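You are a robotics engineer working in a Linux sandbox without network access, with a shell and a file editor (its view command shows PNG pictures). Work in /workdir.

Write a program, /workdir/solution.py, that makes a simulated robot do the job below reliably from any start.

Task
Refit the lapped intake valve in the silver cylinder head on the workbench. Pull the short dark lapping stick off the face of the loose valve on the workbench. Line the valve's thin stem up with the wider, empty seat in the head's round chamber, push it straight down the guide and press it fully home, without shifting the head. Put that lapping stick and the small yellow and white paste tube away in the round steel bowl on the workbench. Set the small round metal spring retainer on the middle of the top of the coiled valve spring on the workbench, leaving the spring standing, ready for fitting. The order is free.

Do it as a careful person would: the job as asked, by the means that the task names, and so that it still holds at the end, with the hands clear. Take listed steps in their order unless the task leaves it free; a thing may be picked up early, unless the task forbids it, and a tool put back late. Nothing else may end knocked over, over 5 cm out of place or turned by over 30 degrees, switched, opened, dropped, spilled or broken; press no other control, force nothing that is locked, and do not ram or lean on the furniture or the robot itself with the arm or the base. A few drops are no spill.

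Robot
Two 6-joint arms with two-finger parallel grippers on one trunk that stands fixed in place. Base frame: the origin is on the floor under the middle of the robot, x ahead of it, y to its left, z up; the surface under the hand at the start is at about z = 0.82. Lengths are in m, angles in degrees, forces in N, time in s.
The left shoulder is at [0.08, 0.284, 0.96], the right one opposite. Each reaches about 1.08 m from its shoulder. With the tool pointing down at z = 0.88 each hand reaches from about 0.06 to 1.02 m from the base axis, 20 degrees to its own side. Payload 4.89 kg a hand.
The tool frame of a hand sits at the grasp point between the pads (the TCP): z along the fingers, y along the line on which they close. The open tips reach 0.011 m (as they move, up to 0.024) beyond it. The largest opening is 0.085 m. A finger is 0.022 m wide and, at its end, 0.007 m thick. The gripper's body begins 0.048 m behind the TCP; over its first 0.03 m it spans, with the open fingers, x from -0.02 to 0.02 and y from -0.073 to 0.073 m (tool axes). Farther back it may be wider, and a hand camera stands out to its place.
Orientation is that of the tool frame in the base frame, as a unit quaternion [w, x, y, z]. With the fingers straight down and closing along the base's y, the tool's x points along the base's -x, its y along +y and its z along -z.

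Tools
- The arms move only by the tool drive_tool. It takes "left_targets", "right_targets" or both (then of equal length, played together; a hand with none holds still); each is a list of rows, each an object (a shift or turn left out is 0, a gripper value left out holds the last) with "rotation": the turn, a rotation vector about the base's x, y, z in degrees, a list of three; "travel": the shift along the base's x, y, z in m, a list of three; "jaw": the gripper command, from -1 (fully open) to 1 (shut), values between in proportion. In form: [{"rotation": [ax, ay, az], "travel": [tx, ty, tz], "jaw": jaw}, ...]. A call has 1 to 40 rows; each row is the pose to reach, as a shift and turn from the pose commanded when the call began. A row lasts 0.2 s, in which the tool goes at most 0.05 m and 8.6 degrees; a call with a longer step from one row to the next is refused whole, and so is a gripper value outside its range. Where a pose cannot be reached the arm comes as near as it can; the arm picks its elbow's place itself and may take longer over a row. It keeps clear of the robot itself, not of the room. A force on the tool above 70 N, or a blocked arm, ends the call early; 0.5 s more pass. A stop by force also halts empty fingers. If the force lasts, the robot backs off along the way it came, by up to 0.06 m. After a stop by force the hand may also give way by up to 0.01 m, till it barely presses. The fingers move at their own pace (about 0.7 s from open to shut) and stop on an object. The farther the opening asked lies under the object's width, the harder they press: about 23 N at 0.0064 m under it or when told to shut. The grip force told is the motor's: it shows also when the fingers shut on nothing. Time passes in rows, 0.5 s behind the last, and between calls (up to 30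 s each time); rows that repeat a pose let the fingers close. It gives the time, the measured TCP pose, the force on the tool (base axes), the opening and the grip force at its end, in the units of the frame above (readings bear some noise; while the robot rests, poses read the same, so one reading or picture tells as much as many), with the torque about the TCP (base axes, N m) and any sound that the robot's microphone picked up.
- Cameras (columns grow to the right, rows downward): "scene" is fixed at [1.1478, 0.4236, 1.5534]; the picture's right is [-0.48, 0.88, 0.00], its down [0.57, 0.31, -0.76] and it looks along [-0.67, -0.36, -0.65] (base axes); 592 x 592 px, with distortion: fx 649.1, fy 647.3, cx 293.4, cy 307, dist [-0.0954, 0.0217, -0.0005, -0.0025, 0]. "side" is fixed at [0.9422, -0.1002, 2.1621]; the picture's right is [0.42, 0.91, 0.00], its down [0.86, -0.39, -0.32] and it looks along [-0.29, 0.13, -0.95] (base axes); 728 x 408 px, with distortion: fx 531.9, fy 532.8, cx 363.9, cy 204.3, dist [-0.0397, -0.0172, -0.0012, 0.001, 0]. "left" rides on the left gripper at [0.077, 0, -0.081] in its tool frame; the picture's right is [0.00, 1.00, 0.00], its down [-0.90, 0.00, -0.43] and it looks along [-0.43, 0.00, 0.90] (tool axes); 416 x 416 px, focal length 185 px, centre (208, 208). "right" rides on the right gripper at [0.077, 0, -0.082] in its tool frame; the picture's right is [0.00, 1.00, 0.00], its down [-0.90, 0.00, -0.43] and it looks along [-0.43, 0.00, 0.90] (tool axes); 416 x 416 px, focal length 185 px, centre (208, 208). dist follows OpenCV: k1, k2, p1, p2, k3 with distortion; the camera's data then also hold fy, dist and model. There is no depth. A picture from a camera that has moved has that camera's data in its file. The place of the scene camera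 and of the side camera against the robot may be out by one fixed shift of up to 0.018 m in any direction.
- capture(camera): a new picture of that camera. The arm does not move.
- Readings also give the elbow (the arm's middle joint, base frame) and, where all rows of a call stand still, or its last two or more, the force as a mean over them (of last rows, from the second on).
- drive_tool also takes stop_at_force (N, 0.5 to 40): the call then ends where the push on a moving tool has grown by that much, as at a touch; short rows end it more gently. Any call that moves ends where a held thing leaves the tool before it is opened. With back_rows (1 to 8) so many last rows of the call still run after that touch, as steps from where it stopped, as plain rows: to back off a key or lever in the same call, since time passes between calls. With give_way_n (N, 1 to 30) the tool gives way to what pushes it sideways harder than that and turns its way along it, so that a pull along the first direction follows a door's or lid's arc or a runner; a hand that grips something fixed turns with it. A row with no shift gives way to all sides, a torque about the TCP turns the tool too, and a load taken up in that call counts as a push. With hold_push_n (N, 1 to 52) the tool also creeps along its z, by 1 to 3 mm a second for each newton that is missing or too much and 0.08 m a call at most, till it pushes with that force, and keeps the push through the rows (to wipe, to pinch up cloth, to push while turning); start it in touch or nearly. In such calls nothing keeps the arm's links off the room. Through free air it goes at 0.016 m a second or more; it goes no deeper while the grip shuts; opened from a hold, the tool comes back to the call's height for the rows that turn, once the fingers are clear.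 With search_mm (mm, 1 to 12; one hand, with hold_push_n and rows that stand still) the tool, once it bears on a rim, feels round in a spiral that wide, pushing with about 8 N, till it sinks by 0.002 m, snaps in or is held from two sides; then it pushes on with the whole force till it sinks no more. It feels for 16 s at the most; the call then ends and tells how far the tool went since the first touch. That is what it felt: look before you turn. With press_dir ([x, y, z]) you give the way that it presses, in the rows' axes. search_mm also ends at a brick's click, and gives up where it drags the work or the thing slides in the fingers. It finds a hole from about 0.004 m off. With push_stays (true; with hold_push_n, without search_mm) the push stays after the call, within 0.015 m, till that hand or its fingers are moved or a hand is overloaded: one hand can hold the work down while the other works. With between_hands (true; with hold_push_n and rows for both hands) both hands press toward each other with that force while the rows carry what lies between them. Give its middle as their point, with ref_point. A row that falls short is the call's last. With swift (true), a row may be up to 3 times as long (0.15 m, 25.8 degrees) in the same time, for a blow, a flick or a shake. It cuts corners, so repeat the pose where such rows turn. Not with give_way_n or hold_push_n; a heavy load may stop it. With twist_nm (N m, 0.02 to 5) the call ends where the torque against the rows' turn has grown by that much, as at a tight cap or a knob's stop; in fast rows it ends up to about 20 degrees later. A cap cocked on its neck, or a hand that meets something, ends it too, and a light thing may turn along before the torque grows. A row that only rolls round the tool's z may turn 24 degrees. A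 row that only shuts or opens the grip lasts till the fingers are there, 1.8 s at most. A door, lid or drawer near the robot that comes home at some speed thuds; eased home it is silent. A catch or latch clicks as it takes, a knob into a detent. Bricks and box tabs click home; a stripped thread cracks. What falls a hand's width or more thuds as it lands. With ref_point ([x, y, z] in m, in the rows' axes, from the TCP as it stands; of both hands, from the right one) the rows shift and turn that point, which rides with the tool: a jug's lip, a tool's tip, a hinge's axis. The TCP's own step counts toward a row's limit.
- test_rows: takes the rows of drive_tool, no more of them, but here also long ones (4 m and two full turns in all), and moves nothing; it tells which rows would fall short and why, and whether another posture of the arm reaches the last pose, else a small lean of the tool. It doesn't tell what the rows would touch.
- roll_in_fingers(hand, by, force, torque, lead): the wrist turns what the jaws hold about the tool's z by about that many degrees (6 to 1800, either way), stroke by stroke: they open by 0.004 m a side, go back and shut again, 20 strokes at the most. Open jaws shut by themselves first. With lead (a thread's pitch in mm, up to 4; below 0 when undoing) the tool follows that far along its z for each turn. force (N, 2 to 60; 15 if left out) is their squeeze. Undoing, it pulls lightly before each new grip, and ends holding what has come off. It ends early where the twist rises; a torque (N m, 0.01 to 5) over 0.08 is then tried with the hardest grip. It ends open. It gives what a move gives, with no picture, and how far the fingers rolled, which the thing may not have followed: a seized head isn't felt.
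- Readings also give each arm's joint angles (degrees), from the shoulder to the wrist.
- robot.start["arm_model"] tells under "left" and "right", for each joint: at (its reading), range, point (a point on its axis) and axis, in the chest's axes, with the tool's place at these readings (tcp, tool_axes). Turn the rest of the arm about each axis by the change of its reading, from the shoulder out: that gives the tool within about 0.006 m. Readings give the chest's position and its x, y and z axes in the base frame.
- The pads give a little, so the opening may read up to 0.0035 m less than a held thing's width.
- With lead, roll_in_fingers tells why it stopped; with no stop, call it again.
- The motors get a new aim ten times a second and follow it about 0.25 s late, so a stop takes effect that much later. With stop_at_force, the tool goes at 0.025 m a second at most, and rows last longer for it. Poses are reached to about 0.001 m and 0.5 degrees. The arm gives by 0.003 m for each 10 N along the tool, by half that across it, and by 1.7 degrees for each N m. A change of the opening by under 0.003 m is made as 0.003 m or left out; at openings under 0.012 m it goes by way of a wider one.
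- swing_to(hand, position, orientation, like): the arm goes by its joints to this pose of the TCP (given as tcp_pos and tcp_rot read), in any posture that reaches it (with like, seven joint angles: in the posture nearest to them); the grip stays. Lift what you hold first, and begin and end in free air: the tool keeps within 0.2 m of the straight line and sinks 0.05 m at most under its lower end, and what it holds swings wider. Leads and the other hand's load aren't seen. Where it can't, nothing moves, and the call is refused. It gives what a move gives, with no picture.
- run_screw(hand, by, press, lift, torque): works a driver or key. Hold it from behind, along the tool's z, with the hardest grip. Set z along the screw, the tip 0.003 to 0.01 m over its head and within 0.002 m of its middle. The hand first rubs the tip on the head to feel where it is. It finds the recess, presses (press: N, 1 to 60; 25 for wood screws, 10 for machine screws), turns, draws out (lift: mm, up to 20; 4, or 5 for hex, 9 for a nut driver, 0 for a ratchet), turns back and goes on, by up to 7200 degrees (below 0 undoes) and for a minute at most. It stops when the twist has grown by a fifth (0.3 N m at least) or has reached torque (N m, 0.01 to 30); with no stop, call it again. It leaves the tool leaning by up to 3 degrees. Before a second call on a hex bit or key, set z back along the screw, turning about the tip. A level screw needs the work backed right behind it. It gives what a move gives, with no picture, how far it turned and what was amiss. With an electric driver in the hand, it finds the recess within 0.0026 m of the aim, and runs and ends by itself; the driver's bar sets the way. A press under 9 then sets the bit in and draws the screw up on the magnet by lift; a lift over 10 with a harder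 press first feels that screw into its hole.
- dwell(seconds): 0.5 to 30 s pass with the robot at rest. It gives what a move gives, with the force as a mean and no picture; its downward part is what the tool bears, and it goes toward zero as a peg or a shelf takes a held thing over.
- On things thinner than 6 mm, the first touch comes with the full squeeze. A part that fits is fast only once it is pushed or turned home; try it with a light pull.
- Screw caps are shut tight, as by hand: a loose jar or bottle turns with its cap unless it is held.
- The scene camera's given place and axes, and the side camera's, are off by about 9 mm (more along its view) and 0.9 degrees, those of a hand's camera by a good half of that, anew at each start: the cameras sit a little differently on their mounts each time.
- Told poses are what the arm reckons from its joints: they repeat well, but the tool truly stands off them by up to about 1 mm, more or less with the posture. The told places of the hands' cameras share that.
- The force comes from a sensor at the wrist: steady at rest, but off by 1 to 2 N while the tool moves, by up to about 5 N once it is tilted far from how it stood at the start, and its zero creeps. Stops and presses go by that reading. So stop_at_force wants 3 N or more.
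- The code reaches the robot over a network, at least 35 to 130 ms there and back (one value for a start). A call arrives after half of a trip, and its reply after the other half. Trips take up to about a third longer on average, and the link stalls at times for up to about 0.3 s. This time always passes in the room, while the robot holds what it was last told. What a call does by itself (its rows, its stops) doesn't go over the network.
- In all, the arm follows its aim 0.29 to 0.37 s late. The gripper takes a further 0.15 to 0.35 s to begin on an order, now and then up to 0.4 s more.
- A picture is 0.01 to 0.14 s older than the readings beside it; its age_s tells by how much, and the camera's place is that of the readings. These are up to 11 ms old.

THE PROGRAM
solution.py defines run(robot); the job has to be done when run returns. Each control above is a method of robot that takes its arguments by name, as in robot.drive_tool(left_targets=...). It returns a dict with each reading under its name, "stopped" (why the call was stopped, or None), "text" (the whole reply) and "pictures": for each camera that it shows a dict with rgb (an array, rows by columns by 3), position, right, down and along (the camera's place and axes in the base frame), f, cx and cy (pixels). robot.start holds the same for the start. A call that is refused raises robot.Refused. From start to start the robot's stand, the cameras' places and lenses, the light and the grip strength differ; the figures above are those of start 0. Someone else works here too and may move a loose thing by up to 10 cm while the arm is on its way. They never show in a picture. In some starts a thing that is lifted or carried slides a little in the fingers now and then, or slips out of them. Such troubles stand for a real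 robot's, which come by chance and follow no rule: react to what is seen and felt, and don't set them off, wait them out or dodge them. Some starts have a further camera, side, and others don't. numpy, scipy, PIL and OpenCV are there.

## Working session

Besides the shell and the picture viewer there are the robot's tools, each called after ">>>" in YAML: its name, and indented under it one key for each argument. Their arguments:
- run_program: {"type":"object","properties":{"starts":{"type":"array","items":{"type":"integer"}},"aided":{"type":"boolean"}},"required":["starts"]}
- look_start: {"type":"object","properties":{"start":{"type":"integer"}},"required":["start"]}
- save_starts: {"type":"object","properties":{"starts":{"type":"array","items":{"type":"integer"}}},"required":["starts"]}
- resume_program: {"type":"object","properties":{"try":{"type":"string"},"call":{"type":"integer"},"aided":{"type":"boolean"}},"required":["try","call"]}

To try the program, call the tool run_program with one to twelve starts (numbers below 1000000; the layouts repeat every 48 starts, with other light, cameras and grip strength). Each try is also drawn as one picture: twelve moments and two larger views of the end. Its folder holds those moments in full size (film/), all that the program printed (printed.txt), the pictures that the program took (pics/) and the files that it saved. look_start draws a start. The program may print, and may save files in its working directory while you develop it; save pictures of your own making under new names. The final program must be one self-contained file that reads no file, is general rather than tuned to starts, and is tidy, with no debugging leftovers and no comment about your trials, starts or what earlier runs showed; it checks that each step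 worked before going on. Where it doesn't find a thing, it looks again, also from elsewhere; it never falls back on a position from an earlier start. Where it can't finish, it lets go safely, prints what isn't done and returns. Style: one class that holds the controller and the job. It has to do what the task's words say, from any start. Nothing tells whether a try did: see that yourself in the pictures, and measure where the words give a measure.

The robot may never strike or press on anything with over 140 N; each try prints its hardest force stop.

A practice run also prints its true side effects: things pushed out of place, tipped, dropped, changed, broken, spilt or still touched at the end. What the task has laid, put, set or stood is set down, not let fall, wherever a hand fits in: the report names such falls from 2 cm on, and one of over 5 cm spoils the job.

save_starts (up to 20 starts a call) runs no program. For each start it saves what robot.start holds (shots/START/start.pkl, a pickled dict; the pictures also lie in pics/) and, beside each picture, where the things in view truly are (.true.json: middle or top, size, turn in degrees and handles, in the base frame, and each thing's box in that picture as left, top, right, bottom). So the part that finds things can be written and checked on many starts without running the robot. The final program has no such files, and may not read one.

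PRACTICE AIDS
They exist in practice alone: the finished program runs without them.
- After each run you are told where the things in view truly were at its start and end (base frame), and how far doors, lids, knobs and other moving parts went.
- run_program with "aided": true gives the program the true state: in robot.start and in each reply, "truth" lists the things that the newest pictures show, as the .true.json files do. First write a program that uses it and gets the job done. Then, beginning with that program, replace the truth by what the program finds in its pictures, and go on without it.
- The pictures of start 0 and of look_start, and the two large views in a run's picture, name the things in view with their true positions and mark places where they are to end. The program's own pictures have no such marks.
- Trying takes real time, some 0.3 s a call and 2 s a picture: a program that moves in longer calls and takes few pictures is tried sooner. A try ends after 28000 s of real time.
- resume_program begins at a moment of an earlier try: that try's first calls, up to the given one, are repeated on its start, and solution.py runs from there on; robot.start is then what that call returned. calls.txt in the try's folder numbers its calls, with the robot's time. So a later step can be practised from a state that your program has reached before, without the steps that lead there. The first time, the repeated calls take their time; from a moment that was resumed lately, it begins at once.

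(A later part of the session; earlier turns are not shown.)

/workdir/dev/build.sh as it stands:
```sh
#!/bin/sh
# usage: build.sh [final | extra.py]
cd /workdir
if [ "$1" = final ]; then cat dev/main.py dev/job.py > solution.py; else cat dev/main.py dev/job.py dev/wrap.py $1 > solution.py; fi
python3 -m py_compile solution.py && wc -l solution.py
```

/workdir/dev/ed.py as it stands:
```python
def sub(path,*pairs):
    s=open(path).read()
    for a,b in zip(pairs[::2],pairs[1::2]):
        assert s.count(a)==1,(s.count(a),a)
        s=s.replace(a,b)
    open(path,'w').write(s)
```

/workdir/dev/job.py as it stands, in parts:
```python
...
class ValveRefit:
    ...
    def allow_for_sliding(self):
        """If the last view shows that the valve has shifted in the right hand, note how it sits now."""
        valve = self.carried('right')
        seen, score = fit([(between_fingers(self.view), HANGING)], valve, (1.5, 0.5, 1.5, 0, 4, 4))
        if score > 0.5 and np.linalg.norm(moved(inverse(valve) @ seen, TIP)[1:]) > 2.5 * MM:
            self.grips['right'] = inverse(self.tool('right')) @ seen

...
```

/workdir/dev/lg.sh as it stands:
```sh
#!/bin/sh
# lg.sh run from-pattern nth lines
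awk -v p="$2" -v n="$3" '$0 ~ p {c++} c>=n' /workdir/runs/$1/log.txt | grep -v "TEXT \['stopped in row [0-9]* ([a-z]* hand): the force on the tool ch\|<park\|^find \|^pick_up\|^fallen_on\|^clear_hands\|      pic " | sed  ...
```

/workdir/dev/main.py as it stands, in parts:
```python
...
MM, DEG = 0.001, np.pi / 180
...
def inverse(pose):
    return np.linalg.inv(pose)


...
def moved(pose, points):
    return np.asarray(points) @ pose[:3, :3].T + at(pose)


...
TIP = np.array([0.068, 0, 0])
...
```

View /workdir/pics/a.png

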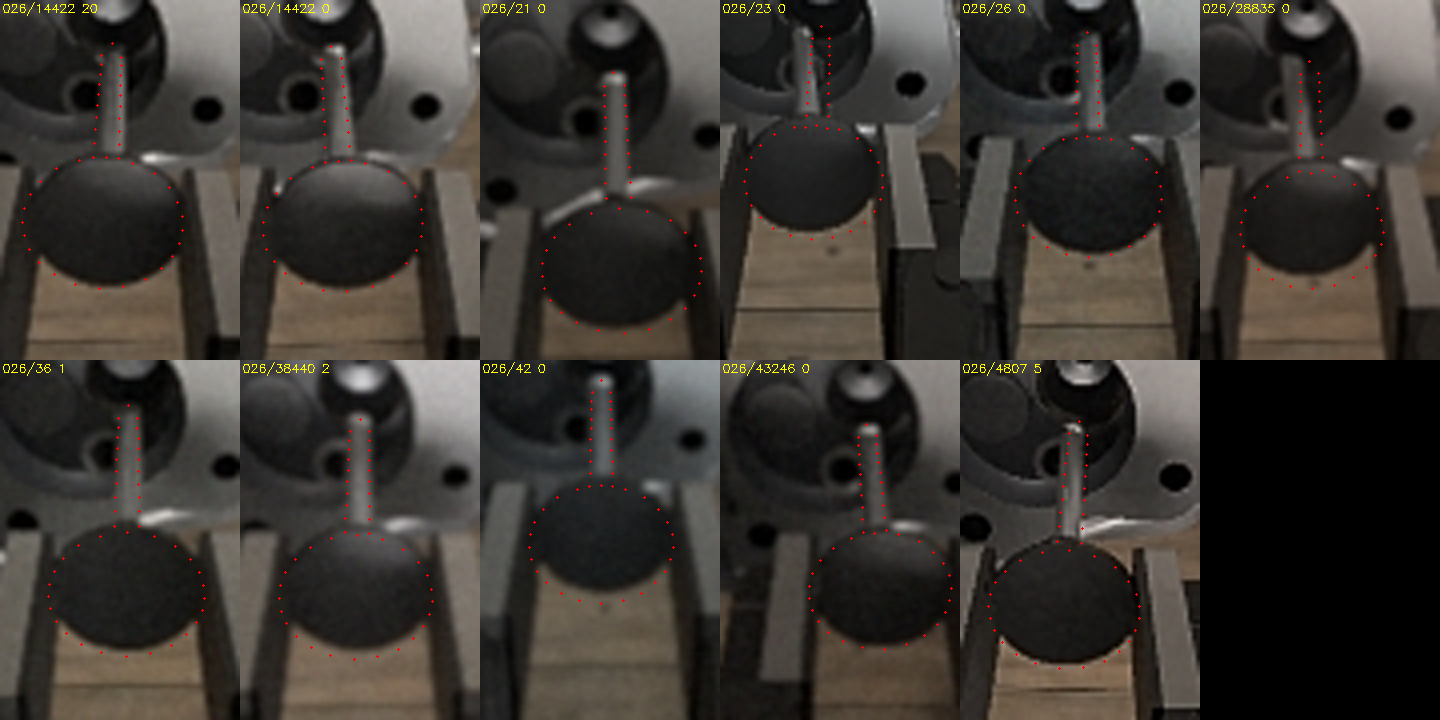

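```bash
cd /workdir; grep -H "TOUCH press_home" runs/01[3-7]*/log.txt runs/026*/log.txt | sed 's/runs\///; s/\/log.txt: *#[0-9]* t=[0-9]* R//; s/ e \[/ e [/; s/  */ /g; s/ w 0.0.*//' | awk '{print}' | cut -c1-100 | tail -42
```

```text
013_start12 [623.2 -58.1 924.9] yaw 15 lean 0 e [-0.3 0.3 12.1] F [0.2, -0.1, 1.3]
013_start13 [ 623.8 -157.9 925.4] yaw 15 lean 0 e [ 0.4 -0.4 12.6] F [-0.7, 0.0, 1.7]
013_start14 [ 623.2 -107.8 925.4] yaw 15 lean 0 e [ 0.3 0.2 12.6] F [0.3, 0.8, 0.1]
013_start15 [624.3 -57.9 925.9] yaw 15 lean 0 e [ 0.3 -0.2 13.1] F [0.7, -1.1, 3.0]
013_start16 [ 624. -157.1 925.6] yaw 16 lean 0 e [ 0.5 0.5 12.8] F [-0.4, 0.6, 1.6]
013_start17 [ 624.5 -107.4 925.5] yaw 15 lean 0 e [ 0.3 0.2 12.7] F [1.0, -0.2, 0.4]
013_start19 [ 623.3 -158.5 924.9] yaw 15 lean 1 e [-0.1 -0.1 12.1] F [-0.8, 0.4, 1.6]
014_start31 [ 623.2 -108. 925. ] yaw 15 lean 0 e [ 0.2 0. 12.2] F [0.1, 0.2, 3.0]
015_start36 [ 623.4 -107.5 925.4] yaw 15 lean 0 e [ 0.2 0.2 12.6] F [-0.5, 0.7, 2.0]
017_start37 [ 623.5 -108. 925.2] yaw 15 lean 0 e [-0.4 -0. 12.4] F [-1.1, 0.2, 1.9]
017_start38 [ 622.6 -107.6 925.3] yaw 15 lean 0 e [-0.3 0.4 12.5] F [-0.5, -0.5, 2.4]
017_start39 [ 623.5 -108.2 925.5] yaw 15 lean 0 e [-0.1 0.1 12.7] F [-0.3, 0.1, 2.1]
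017_start40 [ 624.1 -108.2 925.9] yaw 15 lean 0 e [ 0.4 0.3 13.1] F [-0.5, -0.3, 2.2]
017_start41 [ 622.7 -107.3 925. ] yaw 15 lean 0 e [-0.2 0.4 12.2] F [0.4, -0.1, 0.5]
017_start42 [ 624.3 -107.8 925.7] yaw 15 lean 0 e [ 0.4 0.1 12.9] F [-0.7, -0.2, 1.9]
017_start43 [ 624.1 -107.7 925. ] yaw 15 lean 0 e [-0.3 0.4 12.2] F [1.3, 0.7, -0.2]
017_start44 [ 623.8 -107.8 925. ] yaw 15 lean 0 e [ 0.5 -0.1 12.2] F [-0.6, 0.1, 1.3]
017_start45 [ 623.9 -107.9 925.5] yaw 15 lean 0 e [ 0.2 0.5 12.7] F [0.2, -0.1, 1.1]
017_start46 [ 623.7 -107.8 924.9] yaw 15 lean 0 e [-0.1 0.2 12.1] F [-0.9, 0.2, 2.0]
026_start14422 [ 623.9 -157.7 925.1] yaw 15 lean 0 e [ 0.5 0.4 12.3] F [-0.6, -0.7, 0.9]
026_start21 [623.2 -58.3 926.1] yaw 15 lean 0 e [ 0.2 0.3 13.3] F [0.5, 0.8, 0.9]
026_start23 [ 623.6 -107.7 925.7] yaw 15 lean 0 e [-0. -0.2 12.9] F [0.2, 0.4, 2.0]
026_start26 [ 622.6 -107.2 924.8] yaw 15 lean 0 e [-0.3 -0.2 12. ] F [0.4, -0.9, 1.7]
026_start28835 [ 623.4 -107.7 925. ] yaw 15 lean 0 e [ 0. -0.3 12.2] F [-0.6, 0.3, 1.5]
026_start36 [ 623.2 -108.1 925.2] yaw 15 lean 0 e [ 0.3 -0.2 12.4] F [-0.2, 1.4, 2.0]
026_start38440 [ 623.5 -107.5 925.5] yaw 15 lean 0 e [-0. 0.3 12.7] F [0.0, 0.7, 1.6]
026_start42 [ 624.3 -107.5 925.8] yaw 15 lean 1 e [ 0.2 0.6 13. ] F [-1.1, 0.1, 2.1]
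026_start43246 [ 623.3 -107.5 925.4] yaw 15 lean 0 e [ 0. 0.1 12.6] F [-0.7, -0.3, 1.7]
026_start4807 [ 624. -157.7 926. ] yaw 15 lean 0 e [ 0.4 -0.2 13.2] F [0.1, 1.0, 0.6]
```

```bash
cd /workdir; dev/lg.sh 026_start28835 "PRINT Trouble: the retainer slipped" 1 100 | grep -v "look_down"
```

```text
PRINT Trouble: the retainer slipped out of the left hand.
 #225 t=469 L [573.9 229.2 941.7] yaw 0 lean 0 F [-0.1, 0.3, -0.5] w 0.0 back_off<attempt
set_retainer retainer
 spot retainer 45 0.46 [550.3 229. 858. ] yaw 0 | 0.43 [585.6 180. 858. ] yaw 0
 spot spring 46 0.80 [550.2 229.6 856. ] yaw 0 | 0.40 [557.7 244.6 856. ] yaw 0
 found spring [550.2 229.6 856. ] yaw 0
 -> False
 spot retainer 47 0.56 [594.8 169.3 822. ] yaw 0 | 0.53 [594.7 169.7 822. ] yaw 0
 spot retainer 48 0.78 [594.2 170.4 822. ] yaw 0 | 0.58 [594.4 170.7 822. ] yaw 0
 found retainer [594.2 170.4 822. ] yaw 0
take left retainer
 #244 t=502 L [593.5 170.2 887.3] yaw -0 lean 0 F [-0.6, 0.3, -0.3] w 32.0 travel<take
 fit <genexpr> 0.07 d [1.2 1.3 0. ] rot [0. 0. 0.]
 fit <genexpr> 0.16 d [1.4 1.2 0. ] rot [0. 0. 0.1]
 fit <genexpr> 0.23 d [ 4.2 -0.9 0. ] rot [0. 0. 0.1]
PRINT Trouble: the retainer has been moved.
 #247 t=505 L [593.5 170.2 926.2] yaw -0 lean 0 F [-0.3, 0.2, -0.3] w 32.0 back_off<attempt
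set_retainer retainer
 spot retainer 50 0.47 [550.1 229.5 858. ] yaw 0 | 0.45 [627.5 203.6 858. ] yaw 0
 spot spring 51 0.81 [550.5 229.5 856. ] yaw 0 | 0.43 [556.9 243.2 856. ] yaw 0
 found spring [550.5 229.5 856. ] yaw 0
 -> False
 spot retainer 52 0.42 [644.6 198. 822. ] yaw 0 | 0.39 [644.7 198.2 822. ] yaw 0
 spot retainer 54 1.00 [642.3 196.3 822. ] yaw 0 | 0.55 [642.9 196.4 822. ] yaw 0
 found retainer [642.3 196.3 822. ] yaw 0
take left retainer
 #273 t=559 L [ 604.7 130.6 1019.9] yaw -120 lean 0 F [-0.8, 0.3, -0.8] w 32.0 travel<take
 #274 t=564 L [ 642.7 196.1 1019.6] yaw -0 lean 0 F [-0.7, -0.3, -0.7] w 32.0 travel<take
 #276 t=570 L [642.5 196.3 886.7] yaw -0 lean 0 F [-0.8, 0.5, 0.2] w 32.0 travel<take
 fit <genexpr> 0.17 d [3.5 0.8 0. ] rot [0. 0. 0.]
 fit <genexpr> 0.31 d [3.4 1.9 0. ] rot [ 0. 0. -0.1]
 fit <genexpr> 0.41 d [1.8 0.3 0. ] rot [ 0. 0. -0.]
PRINT Trouble: the retainer has been moved.
 #279 t=573 L [642.2 196.5 926.5] yaw -0 lean 0 F [-0.7, 0.3, -0.8] w 32.0 back_off<attempt
set_retainer retainer
 spot retainer 56 0.43 [627.6 203.7 858. ] yaw 0 | 0.38 [550.2 229.4 858. ] yaw 0
 spot spring 57 0.90 [550.5 229.7 856. ] yaw 0 | 0.41 [549.9 231.1 856. ] yaw 0
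 found spring [550.5 229.7 856. ] yaw 0
 -> False
 spot retainer 58 0.99 [642.8 196.6 822. ] yaw 0 | 0.54 [643.3 196.8 822. ] yaw 0
 found retainer [642.8 196.6 822. ] yaw 0
take left retainer
 #295 t=608 L [ 604.1 129.4 1020.2] yaw -120 lean 0 F [-0.7, -0.1, -0.8] w 32.0 travel<take
 #296 t=612 L [ 642.9 197.1 1019.4] yaw -0 lean 0 F [-0.9, 0.1, -0.1] w 32.0 travel<take
 #298 t=619 L [643.2 196.5 886.8] yaw 0 lean 0 F [-0.7, 0.2, -0.3] w 32.0 travel<take
 fit <genexpr> 0.21 d [2.5 0.6 0. ] rot [0. 0. 0.1]
 fit <genexpr> 0.34 d [2.8 1.4 0. ] rot [0. 0. 0.2]
 fit <genexpr> 0.39 d [1. 0.3 0. ] rot [0. 0. 0.1]
 #301 t=623 L [643. 196.5 846.6] yaw 0 lean 0 F [-0.5, 0.1, -0.3] w 32.0 take<g
 #302 jaws left 0.0 -> 19.5 F [-0.4, 0.0, 0.0]
turn_over left
lay_aside left
 #303 t=626 L [642.8 196.5 869.5] yaw 0 lean 0 F [-0.7, 0.1, -1.1] w 19.5 travel<lay_aside
 #305 t=633 L [399.7 99.9 876.9] yaw 180 lean 0 F [-0.5, 0.4, -0.5] w 19.5 travel<lay_aside
 #306 t=636 L [399.6 100.3 846.8] yaw 180 lean 0 F [-0.6, 0.3, 0.5] w 19.2 TOUCH lay_aside<g
 #307 jaws left 27.2 -> 27.6 F [-0.4, 0.2, 0.0]
 #308 t=638 L [399.6 100.2 886.9] yaw -180 lean 0 F [-0.8, 0.3, -0.3] w 27.6 back_off<lay_aside
 spot retainer 60 0.98 [399.8 99.7 822. ] yaw 0 | 0.57 [399.4 99.7 822. ] yaw 0
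 found retainer [399.8 99.7 822. ] yaw 0
 #313 t=651 L [400.2 90. 891.2] yaw 90 lean 46 F [-0.1, -0.2, 0.3] w 34.3 travel<turn_over
 #314 t=653 L [400.1 90. 874.6] yaw 90 lean 46 F [-0.4, -0.1, 0.2] w 34.3 travel<turn_over
 #315 t=657 L [399.2 90.3 845.4] yaw 90 lean 46 F [-0.2, 0.0, 0.3] w 34.3 turn_over<g
 #316 jaws left 0.0 -> 19.5 F [-0.2, -0.1, 0.0]
 #317 t=659 L [399.3 90.4 875.7] yaw 90 lean 46 F [-0.8, -0.3, -0.2] w 19.5 travel<turn_over
 #318 t=663 L [400. 118.7 876.2] yaw 90 lean 72 F [0.3, -2.9, -3.4] w 19.5 travel<turn_over
 #319 t=665 L [399. 118.9 854.5] yaw 90 lean 72 F [0.7, -2.7, -3.1] w 19.5 travel<turn_over
 #320 t=667 L [400.3 118.7 844.8] yaw 90 lean 72 F [0.3, -2.5, -3.4] w 19.5 TOUCH turn_over<g
 #321 jaws left 33.5 -> 33.3 F [0.5, -3.0, -3.3]
 #322 t=670 L [400.4 119.5 884.6] yaw 90 lean 72 F [0.2, -2.5, -4.1] w 33.3 rise<turn_over
 spot retainer 61 0.41 [550.3 229.5 858. ] yaw 0 | 0.38 [552.7 233.7 858. ] yaw 0
 spot spring 62 0.91 [550.3 229.4 856. ] yaw 0 | 0.40 [557. 243.8 856. ] yaw 0
```

```bash
cd /workdir/dev; python3 - <<'E'
from ed import sub
sub('job.py',
'''        """If the last view shows that the valve has shifted in the right hand, note how it sits now."""
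''','''        """If the last view shows that the valve has shifted in the right hand, note how it sits now.

        The camera tells a shift toward a finger much better than one toward itself.
        """
''',
'''        if score > 0.5 and np.linalg.norm(moved(inverse(valve) @ seen, TIP)[1:]) > 2.5 * MM:
''','''        if score > 0.5 and np.any(np.abs(moved(inverse(valve) @ seen, TIP)[1:]) > (2 * MM, 4.5 * MM)):
''')
E
cd ..; dev/build.sh final; awk 'length>120' solution.py | wc -l; cp dev/main.py dev/main_v7.py; cp dev/job.py dev/job_v7.py; cp solution.py dev/final_v3.py
```

```text
1334 solution.py
0
```

>>> run_program:
  starts: [48006,52818,57627,62401,67216,72028,76805,81629,86438,91244]

```text
start 48006: the program ran to its end; ended at 489 s after 236 calls; force stops 0; side effects: none; picture: runs/027_start48006/film.png
truly, at the start (base frame, m): intake valve middle [0.585, 0.1, 0.835], turned -136.0 degrees; intake valve guide top [0.624, -0.058, 0.834], turned 15.0 degrees; lapping stick middle [0.648, 0.076, 0.829], turned -136.0 degrees; steel wash bowl middle [0.83, 0.06, 0.85], turned -90.0 degrees; valve paste tube middle [0.529, -0.22, 0.829], turned 10.0 degrees; spring retainer middle [0.43, 0.24, 0.823], turned -90.0 degrees; valve spring middle [0.55, 0.28, 0.838], turned -90.0 degrees; exhaust valve middle [0.63, -0.083, 0.867], turned 15.0 degrees; cylinder head middle [0.615, -0.069, 0.865], turned 15.0 degrees; tube cap middle [0.499, -0.22, 0.83], turned 10.0 degrees; wire brush middle [0.658, -0.309, 0.828], turned -110.0 degrees; steel valve tray middle [0.75, 0.26, 0.842], turned -84.0 degrees; cotton rag middle [0.578, 0.476, 0.821], its own corners [[0.47, 0.583, 0.822], [0.471, 0.367, 0.822], [0.689, 0.368, 0.821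], [0.685, 0.588, 0.822]], 98% lying open
truly, at the end (base frame, m): intake valve middle [0.624, -0.058, 0.867], turned -13.0 degrees; intake valve guide top [0.624, -0.058, 0.834], turned 15.0 degrees; lapping stick middle [0.843, 0.04, 0.831], turned 124.0 degrees; steel wash bowl middle [0.831, 0.057, 0.85], turned -89.0 degrees; valve paste tube middle [0.824, 0.07, 0.833], turned 44.0 degrees; spring retainer middle [0.55, 0.28, 0.859], turned -90.0 degrees; valve spring middle [0.55, 0.28, 0.838], turned -90.0 degrees; bottle cap middle [0.35, -0.7, 1.019], turned -90.0 degrees; labelled petrol bottle middle [0.35, -0.7, 0.921], turned -90.0 degrees; paint brush middle [0.55, -0.58, 0.827], turned -70.0 degrees; cotton rag middle [0.578, 0.476, 0.821], its own corners [[0.47, 0.583, 0.822], [0.471, 0.367, 0.822], [0.689, 0.368, 0.821], [0.685, 0.588, 0.822]], 98% lying open; wire brush middle [0.658, -0.309, 0.828], turned -110.0 degrees
truly, parts that move: right workbench drawer slides from 0 (shut) to 320 (open) mm: 0 at the start, 0 to 0 on the way, 0 at the end; left workbench drawer slides from 0 (shut) to 320 (open) mm: 0 at the start, 0 to 0 on the way, 0 at the end
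All is done.

start 52818: the program ran to its end; ended at 475 s after 241 calls; force stops 0; side effects: none; picture: runs/027_start52818/film.png
truly, at the start (base frame, m): intake valve middle [0.585, 0.1, 0.835], turned -136.0 degrees; intake valve guide top [0.624, -0.058, 0.834], turned 15.0 degrees; lapping stick middle [0.648, 0.076, 0.829], turned -136.0 degrees; steel wash bowl middle [0.83, 0.06, 0.85], turned -90.0 degrees; valve paste tube middle [0.529, -0.22, 0.829], turned 10.0 degrees; spring retainer middle [0.43, 0.24, 0.823], turned -90.0 degrees; valve spring middle [0.55, 0.28, 0.838], turned -90.0 degrees; exhaust valve middle [0.63, -0.083, 0.867], turned 15.0 degrees; cylinder head middle [0.615, -0.069, 0.865], turned 15.0 degrees; tube cap middle [0.499, -0.22, 0.83], turned 10.0 degrees; steel valve tray middle [0.75, 0.26, 0.842], turned -84.0 degrees; wire brush middle [0.658, -0.309, 0.828], turned -110.0 degrees; cotton rag middle [0.578, 0.476, 0.821], its own corners [[0.47, 0.583, 0.822], [0.471, 0.367, 0.822], [0.689, 0.368, 0.821], [0.685, 0.588, 0.822]], 98% lying open; torch middle [0.88, 0.47, 0.842], turned -75.0 degrees
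truly, at the end (base frame, m): intake valve middle [0.624, -0.058, 0.867], turned -11.0 degrees; intake valve guide top [0.624, -0.058, 0.834], turned 15.0 degrees; lapping stick middle [0.843, 0.04, 0.831], turned 123.0 degrees; steel wash bowl middle [0.831, 0.058, 0.85], turned -90.0 degrees; valve paste tube middle [0.827, 0.069, 0.833], turned 44.0 degrees; spring retainer middle [0.55, 0.281, 0.859], turned -90.0 degrees; valve spring middle [0.55, 0.28, 0.838], turned -90.0 degrees; bottle cap middle [0.35, -0.7, 1.019], turned -90.0 degrees; labelled petrol bottle middle [0.35, -0.7, 0.921], turned -90.0 degrees; paint brush middle [0.55, -0.58, 0.827], turned -70.0 degrees; cotton rag middle [0.578, 0.476, 0.821], its own corners [[0.47, 0.583, 0.822], [0.471, 0.367, 0.822], [0.689, 0.368, 0.821], [0.685, 0.588, 0.822]], 98% lying open; wire brush middle [0.658, -0.309, 0.828], turned -110.0 degrees
truly, parts that move: left workbench drawer slides from 0 (shut) to 320 (open) mm: 0 at the start, 0 to 0 on the way, 0 at the end
All is done.

start 57627: the program ran to its end; ended at 6712 s after 3769 calls; force stops 0; side effects: spring retainer tipped; spring retainer was dropped, not set down; picture: runs/027_start57627/film.png
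truly, at the start (base frame, m): intake valve middle [0.585, 0.1, 0.835], turned -136.0 degrees; intake valve guide top [0.624, -0.058, 0.834], turned 15.0 degrees; lapping stick middle [0.648, 0.076, 0.829], turned -136.0 degrees; steel wash bowl middle [0.83, 0.06, 0.85], turned -90.0 degrees; valve paste tube middle [0.529, -0.22, 0.829], turned 10.0 degrees; spring retainer middle [0.43, 0.24, 0.823], turned -90.0 degrees; valve spring middle [0.55, 0.28, 0.838], turned -90.0 degrees; exhaust valve middle [0.63, -0.083, 0.867], turned 15.0 degrees; cylinder head middle [0.615, -0.069, 0.865], turned 15.0 degrees; tube cap middle [0.499, -0.22, 0.83], turned 10.0 degrees; cotton rag middle [0.578, 0.476, 0.821], its own corners [[0.47, 0.583, 0.822], [0.471, 0.367, 0.822], [0.689, 0.368, 0.821], [0.685, 0.588, 0.822]], 98% lying open; steel valve tray middle [0.75, 0.26, 0.842], turned -84.0 degrees; wire brush middle [0.658, -0.309, 0.828], turned -110.0 degrees; torch middle [0.88, 0.47, 0.842], turned -75.0 degrees
truly, at the end (base frame, m): intake valve middle [0.547, 0.196, 0.854], turned -1.0 degrees; intake valve guide top [0.624, -0.058, 0.834], turned 15.0 degrees; lapping stick middle [0.841, 0.044, 0.831], turned 122.0 degrees; steel wash bowl middle [0.831, 0.059, 0.85], turned -90.0 degrees; valve paste tube middle [0.826, 0.072, 0.833], turned 118.0 degrees; spring retainer middle [0.6, 0.044, 0.823], turned -163.0 degrees; valve spring middle [0.55, 0.28, 0.838], turned -90.0 degrees; bottle cap middle [0.35, -0.7, 1.019], turned -90.0 degrees; labelled petrol bottle middle [0.35, -0.7, 0.921], turned -90.0 degrees; paint brush middle [0.55, -0.58, 0.827], turned -70.0 degrees; cotton rag middle [0.578, 0.476, 0.821], its own corners [[0.47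, 0.583, 0.822], [0.471, 0.367, 0.822], [0.689, 0.368, 0.821], [0.685, 0.588, 0.822]], 98% lying open; wire brush middle [0.658, -0.309, 0.828], turned -110.0 degrees
truly, parts that move: left workbench drawer slides from 0 (shut) to 320 (open) mm: 0 at the start, 0 to 0 on the way, 0 at the end
Trouble: the valve slipped out of the right hand.
Trouble: the valve was not found.
Trouble: the valve was not found.
Trouble: the valve was not found.
Trouble: the valve was not found.
Trouble: the valve was not found.
Trouble: the valve was not found.
Trouble: the valve was not found.
Trouble: the valve was not found.
Trouble: the valve was not found.
Trouble: the valve was not found.
Trouble: the valve was not found.
Trouble: the valve was not found.
Trouble: the valve was not found.
Trouble: the valve was not found.
Trouble: the valve was not found.
Trouble: the valve was not found.
Trouble: the valve was not found.
Trouble: the valve was not found.
Trouble: the valve was not found.
Trouble: the retainer slipped out of the left hand.
Trouble: the retainer was not found.
Trouble: the retainer was not found.
Trouble: something is in the left hand's way.
Trouble: something is in the left hand's way.
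Trouble: something is in the left hand's way.
Trouble: something is in the left hand's way.
Trouble: something is in the left hand's way.
Trouble: something is in the left hand's way.
Trouble: something is in the left hand's way.
Trouble: something is in the left hand's way.
Trouble: something is in the left hand's way.
Trouble: something is in the left hand's way.
Trouble: something is in the left hand's way.
Trouble: something is in the left hand's way.
Trouble: something is in the left hand's way.
Trouble: something is in the left hand's way.
Trouble: something is in the left hand's way.
Trouble: something is in the left hand's way.
Trouble: something is in the left hand's way.
Trouble: the retainer slipped out of the left hand.
Not done: the valve is not home in the head; the retainer is not on the spring.

start 62401: the program ran to its end; ended at 503 s after 251 calls; force stops 0; side effects: none; picture: runs/027_start62401/film.png
truly, at the start (base frame, m): intake valve middle [0.585, 0.0, 0.835], turned -136.0 degrees; lapping stick middle [0.648, -0.024, 0.829], turned -136.0 degrees; steel wash bowl middle [0.83, -0.04, 0.85], turned -90.0 degrees; valve paste tube middle [0.529, -0.32, 0.829], turned 10.0 degrees; spring retainer middle [0.43, 0.14, 0.823], turned -90.0 degrees; valve spring middle [0.55, 0.18, 0.838], turned -90.0 degrees; exhaust valve middle [0.63, -0.183, 0.867], turned 15.0 degrees; cylinder head middle [0.615, -0.169, 0.865], turned 15.0 degrees; tube cap middle [0.499, -0.32, 0.83], turned 10.0 degrees; wire brush middle [0.658, -0.409, 0.828], turned -110.0 degrees; steel valve tray middle [0.75, 0.16, 0.842], turned -84.0 degrees; cotton rag middle [0.578, 0.376, 0.821], its own corners [[0.47, 0.482, 0.822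], [0.471, 0.267, 0.822], [0.689, 0.268, 0.821], [0.685, 0.488, 0.822]], 98% lying open
truly, at the end (base frame, m): intake valve middle [0.624, -0.158, 0.867], turned -11.0 degrees; lapping stick middle [0.839, -0.059, 0.831], turned -63.0 degrees; steel wash bowl middle [0.83, -0.04, 0.85], turned -90.0 degrees; valve paste tube middle [0.827, -0.028, 0.833], turned 39.0 degrees; spring retainer middle [0.55, 0.18, 0.859], turned -90.0 degrees; valve spring middle [0.55, 0.18, 0.838], turned -90.0 degrees; bottle cap middle [0.35, -0.8, 1.019], turned -90.0 degrees; labelled petrol bottle middle [0.35, -0.8, 0.921], turned -90.0 degrees; cotton rag middle [0.578, 0.376, 0.821], its own corners [[0.47, 0.482, 0.822], [0.471, 0.267, 0.822], [0.689, 0.268, 0.821], [0.685, 0.488, 0.822]], 98% lying open; paint brush middle [0.55, -0.68, 0.827], turned -70.0 degrees; wire brush middle [0.658, -0.409, 0.828], turned -110.0 degrees
truly, parts that move: left workbench drawer slides from 0 (shut) to 320 (open) mm: 0 at the start, 0 to 0 on the way, 0 at the end; right workbench drawer slides from 0 (shut) to 320 (open) mm: 0 at the start, 0 to 0 on the way, 0 at the end
All is done.

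start 67216: the program ran to its end; ended at 7206 s after 3629 calls; force stops 0; side effects: none; picture: runs/027_start67216/film.png
truly, at the start (base frame, m): intake valve middle [0.585, 0.0, 0.835], turned -136.0 degrees; intake valve guide top [0.624, -0.158, 0.834], turned 15.0 degrees; lapping stick middle [0.648, -0.024, 0.829], turned -136.0 degrees; steel wash bowl middle [0.83, -0.04, 0.85], turned -90.0 degrees; valve paste tube middle [0.529, -0.32, 0.829], turned 10.0 degrees; spring retainer middle [0.43, 0.14, 0.823], turned -90.0 degrees; valve spring middle [0.55, 0.18, 0.838], turned -90.0 degrees; exhaust valve middle [0.63, -0.183, 0.867], turned 15.0 degrees; cylinder head middle [0.615, -0.169, 0.865], turned 15.0 degrees; tube cap middle [0.499, -0.32, 0.83], turned 10.0 degrees; cotton rag middle [0.578, 0.376, 0.821], its own corners [[0.47, 0.482, 0.822], [0.471, 0.267, 0.822], [0.689, 0.268, 0.821], [0.685, 0.488, 0.822]], 98% lying open; steel valve tray middle [0.75, 0.16, 0.842], turned -84.0 degrees; wire brush middle [0.658, -0.409, 0.828], turned -110.0 degrees
truly, at the end (base frame, m): intake valve middle [0.715, 0.034, 0.855], turned -38.0 degrees; intake valve guide top [0.624, -0.158, 0.834], turned 15.0 degrees; lapping stick middle [0.84, -0.062, 0.832], turned -63.0 degrees; steel wash bowl middle [0.831, -0.041, 0.85], turned -90.0 degrees; valve paste tube middle [0.827, -0.03, 0.833], turned 40.0 degrees; spring retainer middle [0.55, 0.18, 0.859], turned -90.0 degrees; valve spring middle [0.55, 0.18, 0.838], turned -90.0 degrees; bottle cap middle [0.35, -0.8, 1.019], turned -90.0 degrees; labelled petrol bottle middle [0.35, -0.8, 0.921], turned -90.0 degrees; cotton rag middle [0.578, 0.376,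 0.821], its own corners [[0.47, 0.482, 0.822], [0.471, 0.267, 0.822], [0.689, 0.268, 0.821], [0.685, 0.488, 0.822]], 98% lying open; paint brush middle [0.55, -0.68, 0.827], turned -70.0 degrees; wire brush middle [0.658, -0.409, 0.828], turned -110.0 degrees
truly, parts that move: left workbench drawer slides from 0 (shut) to 320 (open) mm: 0 at the start, 0 to 0 on the way, 0 at the end; right workbench drawer slides from 0 (shut) to 320 (open) mm: 0 at the start, 0 to 0 on the way, 0 at the end
Trouble: the valve slipped out of the right hand.
Trouble: the valve slipped out of the left hand.
Trouble: the valve was not found.
Trouble: the valve was not found.
Trouble: the valve was not found.
Trouble: the valve was not found.
Trouble: the valve was not found.
Trouble: the valve was not found.
Trouble: the valve was not found.
Trouble: the valve was not found.
Trouble: the valve was not found.
Trouble: the valve was not found.
Trouble: the valve was not found.
Trouble: the valve was not found.
Trouble: the valve was not found.
Trouble: the valve was not found.
Trouble: the valve was not found.
Trouble: the valve was not found.
Trouble: the valve was not found.
Trouble: the valve was not found.
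Not done: the valve is not home in the head.

start 72028: the program ran to its end; ended at 489 s after 242 calls; force stops 0; side effects: none; picture: runs/027_start72028/film.png
truly, at the start (base frame, m): intake valve middle [0.585, 0.0, 0.835], turned -136.0 degrees; intake valve guide top [0.624, -0.158, 0.834], turned 15.0 degrees; lapping stick middle [0.648, -0.024, 0.829], turned -136.0 degrees; steel wash bowl middle [0.83, -0.04, 0.85], turned -90.0 degrees; valve paste tube middle [0.529, -0.32, 0.829], turned 10.0 degrees; spring retainer middle [0.43, 0.14, 0.823], turned -90.0 degrees; valve spring middle [0.55, 0.18, 0.838], turned -90.0 degrees; exhaust valve middle [0.63, -0.183, 0.867], turned 15.0 degrees; cylinder head middle [0.615, -0.169, 0.865], turned 15.0 degrees; tube cap middle [0.499, -0.32, 0.83], turned 10.0 degrees; wire brush middle [0.658, -0.409, 0.828], turned -110.0 degrees; cotton rag middle [0.578, 0.376, 0.821], its own corners [[0.47, 0.482, 0.822], [0.471, 0.267, 0.822], [0.689, 0.268, 0.821], [0.685, 0.488, 0.822]], 98% lying open; steel valve tray middle [0.75, 0.16, 0.842], turned -84.0 degrees; oil can middle [0.87, -0.45, 0.913], turned 70.0 degrees
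truly, at the end (base frame, m): intake valve middle [0.623, -0.158, 0.867], turned -11.0 degrees; intake valve guide top [0.624, -0.158, 0.834], turned 15.0 degrees; lapping stick middle [0.839, -0.058, 0.831], turned -62.0 degrees; steel wash bowl middle [0.831, -0.042, 0.85], turned -90.0 degrees; valve paste tube middle [0.827, -0.029, 0.833], turned 41.0 degrees; spring retainer middle [0.55, 0.18, 0.859], turned -90.0 degrees; valve spring middle [0.55, 0.18, 0.838], turned -90.0 degrees; bottle cap middle [0.35, -0.8, 1.019], turned -90.0 degrees; labelled petrol bottle middle [0.35, -0.8, 0.921], turned -90.0 degrees; cotton rag middle [0.578, 0.376, 0.821], its own corners [[0.47, 0.482, 0.822], [0.471, 0.267, 0.822], [0.689, 0.268, 0.821], [0.685, 0.488, 0.822]], 98% lying open; paint brush middle [0.55, -0.68, 0.827], turned -70.0 degrees; wire brush middle [0.658, -0.409, 0.828], turned -110.0 degrees
truly, parts that move: right workbench drawer slides from 0 (shut) to 320 (open) mm: 0 at the start, 0 to 0 on the way, 0 at the end; left workbench drawer slides from 0 (shut) to 320 (open) mm: 0 at the start, 0 to 0 on the way, 0 at the end
All is done.

start 76805: the program ran to its end; ended at 497 s after 259 calls; force stops 0; side effects: none; picture: runs/027_start76805/film.png
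truly, at the start (base frame, m): intake valve middle [0.585, 0.05, 0.835], turned -136.0 degrees; lapping stick middle [0.648, 0.026, 0.829], turned -136.0 degrees; steel wash bowl middle [0.83, 0.01, 0.85], turned -90.0 degrees; valve paste tube middle [0.529, -0.27, 0.829], turned 10.0 degrees; spring retainer middle [0.43, 0.19, 0.823], turned -90.0 degrees; valve spring middle [0.55, 0.23, 0.838], turned -90.0 degrees; exhaust valve middle [0.63, -0.133, 0.867], turned 15.0 degrees; cylinder head middle [0.615, -0.119, 0.865], turned 15.0 degrees; tube cap middle [0.499, -0.27, 0.83], turned 10.0 degrees; wire brush middle [0.658, -0.359, 0.828], turned -110.0 degrees; oil can middle [0.87, -0.4, 0.913], turned 70.0 degrees; steel valve tray middle [0.75, 0.21, 0.842], turned -84.0 degrees; cotton rag middle [0.578, 0.426, 0.821], its own corners [[0.47, 0.532, 0.822], [0.471, 0.317, 0.822], [0.689, 0.318, 0.821], [0.685, 0.538, 0.822]], 98% lying open
truly, at the end (base frame, m): intake valve middle [0.624, -0.108, 0.867], turned -10.0 degrees; lapping stick middle [0.841, -0.008, 0.832], turned 120.0 degrees; steel wash bowl middle [0.83, 0.01, 0.85], turned -90.0 degrees; valve paste tube middle [0.826, 0.021, 0.833], turned 41.0 degrees; spring retainer middle [0.55, 0.23, 0.859], turned -90.0 degrees; valve spring middle [0.55, 0.23, 0.838], turned -90.0 degrees; bottle cap middle [0.35, -0.75, 1.019], turned -90.0 degrees; labelled petrol bottle middle [0.35, -0.75, 0.921], turned -90.0 degrees; cotton rag middle [0.578, 0.426, 0.821], its own corners [[0.47, 0.532, 0.822], [0.471, 0.317, 0.822], [0.689, 0.318, 0.821], [0.685, 0.538, 0.822]], 98% lying open; paint brush middle [0.55, -0.63, 0.827], turned -70.0 degrees; wire brush middle [0.658, -0.359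, 0.828], turned -110.0 degrees
truly, parts that move: right workbench drawer slides from 0 (shut) to 320 (open) mm: 0 at the start, 0 to 0 on the way, 0 at the end; left workbench drawer slides from 0 (shut) to 320 (open) mm: 0 at the start, 0 to 0 on the way, 0 at the end
Trouble: the tube slipped out of the right hand.
All is done.

start 81629: the program ran to its end; ended at 507 s after 237 calls; force stops 0; side effects: none; picture: runs/027_start81629/film.png
truly, at the start (base frame, m): intake valve middle [0.585, 0.05, 0.835], turned -136.0 degrees; lapping stick middle [0.648, 0.026, 0.829], turned -136.0 degrees; steel wash bowl middle [0.83, 0.01, 0.85], turned -90.0 degrees; valve paste tube middle [0.529, -0.27, 0.829], turned 10.0 degrees; spring retainer middle [0.43, 0.19, 0.823], turned -90.0 degrees; valve spring middle [0.55, 0.23, 0.838], turned -90.0 degrees; cotton rag middle [0.578, 0.426, 0.821], its own corners [[0.47, 0.532, 0.822], [0.471, 0.317, 0.822], [0.689, 0.318, 0.821], [0.685, 0.538, 0.822]], 98% lying open; exhaust valve middle [0.63, -0.133, 0.867], turned 15.0 degrees; cylinder head middle [0.615, -0.119, 0.865], turned 15.0 degrees; steel valve tray middle [0.75, 0.21, 0.842], turned -84.0 degrees; tube cap middle [0.499, -0.27, 0.83], turned 10.0 degrees; wire brush middle [0.658, -0.359, 0.828], turned -110.0 degrees; torch middle [0.88, 0.42, 0.842], turned -75.0 degrees
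truly, at the end (base frame, m): intake valve middle [0.624, -0.108, 0.867], turned -9.0 degrees; lapping stick middle [0.839, -0.007, 0.831], turned 120.0 degrees; steel wash bowl middle [0.831, 0.008, 0.85], turned -89.0 degrees; valve paste tube middle [0.826, 0.021, 0.833], turned 45.0 degrees; spring retainer middle [0.549, 0.23, 0.859], turned -90.0 degrees; valve spring middle [0.55, 0.23, 0.838], turned -90.0 degrees; bottle cap middle [0.35, -0.75, 1.019], turned -90.0 degrees; labelled petrol bottle middle [0.35, -0.75, 0.921], turned -90.0 degrees; cotton rag middle [0.578, 0.426, 0.821], its own corners [[0.47, 0.532, 0.822], [0.471, 0.317, 0.822], [0.689, 0.318, 0.821], [0.685, 0.538, 0.822]], 98% lying open; paint brush middle [0.55, -0.63, 0.827], turned -70.0 degrees; wire brush middle [0.658, -0.359, 0.828], turned -110.0 degrees
truly, parts that move: left workbench drawer slides from 0 (shut) to 320 (open) mm: 0 at the start, 0 to 0 on the way, 0 at the end
All is done.

start 86438: the program ran to its end; ended at 484 s after 237 calls; force stops 0; side effects: none; picture: runs/027_start86438/film.png
truly, at the start (base frame, m): intake valve middle [0.585, 0.05, 0.835], turned -136.0 degrees; intake valve guide top [0.624, -0.108, 0.834], turned 15.0 degrees; lapping stick middle [0.648, 0.026, 0.829], turned -136.0 degrees; steel wash bowl middle [0.83, 0.01, 0.85], turned -90.0 degrees; valve paste tube middle [0.529, -0.27, 0.829], turned 10.0 degrees; spring retainer middle [0.43, 0.19, 0.823], turned -90.0 degrees; valve spring middle [0.55, 0.23, 0.838], turned -90.0 degrees; exhaust valve middle [0.63, -0.133, 0.867], turned 15.0 degrees; cylinder head middle [0.615, -0.119, 0.865], turned 15.0 degrees; tube cap middle [0.499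, -0.27, 0.83], turned 10.0 degrees; steel valve tray middle [0.75, 0.21, 0.842], turned -84.0 degrees; wire brush middle [0.658, -0.359, 0.828], turned -110.0 degrees; cotton rag middle [0.578, 0.426, 0.821], its own corners [[0.47, 0.532, 0.822], [0.471, 0.317, 0.822], [0.689, 0.318, 0.821], [0.685, 0.538, 0.822]], 98% lying open
truly, at the end (base frame, m): intake valve middle [0.624, -0.108, 0.867], turned -11.0 degrees; intake valve guide top [0.624, -0.108, 0.834], turned 15.0 degrees; lapping stick middle [0.839, -0.007, 0.831], turned 120.0 degrees; steel wash bowl middle [0.83, 0.008, 0.85], turned -90.0 degrees; valve paste tube middle [0.825, 0.021, 0.833], turned 42.0 degrees; spring retainer middle [0.55, 0.23, 0.859], turned -90.0 degrees; valve spring middle [0.55, 0.23, 0.838], turned -90.0 degrees; bottle cap middle [0.35, -0.75, 1.019], turned -90.0 degrees; labelled petrol bottle middle [0.35, -0.75, 0.921], turned -90.0 degrees; cotton rag middle [0.578, 0.426, 0.821], its own corners [[0.47, 0.532, 0.822], [0.471, 0.317, 0.822], [0.689, 0.318, 0.821], [0.685, 0.538, 0.822]], 98% lying open; paint brush middle [0.55, -0.63, 0.827], turned -70.0 degrees; wire brush middle [0.658, -0.359, 0.828], turned -110.0 degrees
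truly, parts that move: left workbench drawer slides from 0 (shut) to 320 (open) mm: 0 at the start, 0 to 0 on the way, 0 at the end
All is done.

start 91244: the program ran to its end; ended at 569 s after 283 calls; force stops 0; side effects: none; picture: runs/027_start91244/film.png
truly, at the start (base frame, m): intake valve middle [0.585, 0.05, 0.835], turned -136.0 degrees; intake valve guide top [0.624, -0.108, 0.834], turned 15.0 degrees; lapping stick middle [0.648, 0.026, 0.829], turned -136.0 degrees; steel wash bowl middle [0.83, 0.01, 0.85], turned -90.0 degrees; valve paste tube middle [0.529, -0.27, 0.829], turned 10.0 degrees; spring retainer middle [0.43, 0.19, 0.823], turned -90.0 degrees; valve spring middle [0.55, 0.23, 0.838], turned -90.0 degrees; exhaust valve middle [0.63, -0.133, 0.867], turned 15.0 degrees; tube cap middle [0.499, -0.27, 0.83], turned 10.0 degrees; cylinder head middle [0.615, -0.119, 0.865], turned 15.0 degrees; cotton rag middle [0.578, 0.426, 0.821], its own corners [[0.47, 0.532, 0.822], [0.471, 0.317, 0.822], [0.689, 0.318, 0.821], [0.685, 0.538, 0.822]], 98% lying open; wire brush middle [0.658, -0.359, 0.828], turned -110.0 degrees; steel valve tray middle [0.75, 0.21, 0.842], turned -84.0 degrees
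truly, at the end (base frame, m): intake valve middle [0.624, -0.108, 0.867], turned -12.0 degrees; intake valve guide top [0.624, -0.108, 0.834], turned 15.0 degrees; lapping stick middle [0.839, -0.006, 0.831], turned 119.0 degrees; steel wash bowl middle [0.831, 0.008, 0.85], turned -90.0 degrees; valve paste tube middle [0.825, 0.022, 0.833], turned 39.0 degrees; spring retainer middle [0.551, 0.231, 0.859], turned -133.0 degrees; valve spring middle [0.551, 0.231, 0.838], turned -90.0 degrees; bottle cap middle [0.35, -0.75, 1.019], turned -90.0 degrees; labelled petrol bottle middle [0.35, -0.75, 0.921], turned -90.0 degrees; cotton rag middle [0.578, 0.426, 0.821], its own corners [[0.47, 0.532, 0.822], [0.471, 0.317, 0.822], [0.689, 0.318, 0.821], [0.685, 0.538, 0.822]], 98% lying open; paint brush middle [0.55, -0.63, 0.827], turned -70.0 degrees; wire brush middle [0.658, -0.359, 0.828], turned -110.0 degrees
truly, parts that move: right workbench drawer slides from 0 (shut) to 320 (open) mm: 0 at the start, 0 to 0 on the way, 0 at the end; left workbench drawer slides from 0 (shut) to 320 (open) mm: 0 at the start, 0 to 0 on the way, 0 at the end
Trouble: the retainer slipped out of the left hand.
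Trouble: the retainer slipped out of the left hand.
All is done.
```

```bash
cd /workdir; python3 - <<'E'
import cv2,numpy as np
a=cv2.imread('runs/027_start57627/film.png'); b=cv2.imread('runs/027_start67216/film.png')
cv2.imwrite('pics/a.png',np.vstack([a[600:],b[600:]]))
E
```

```text
(no output)
```

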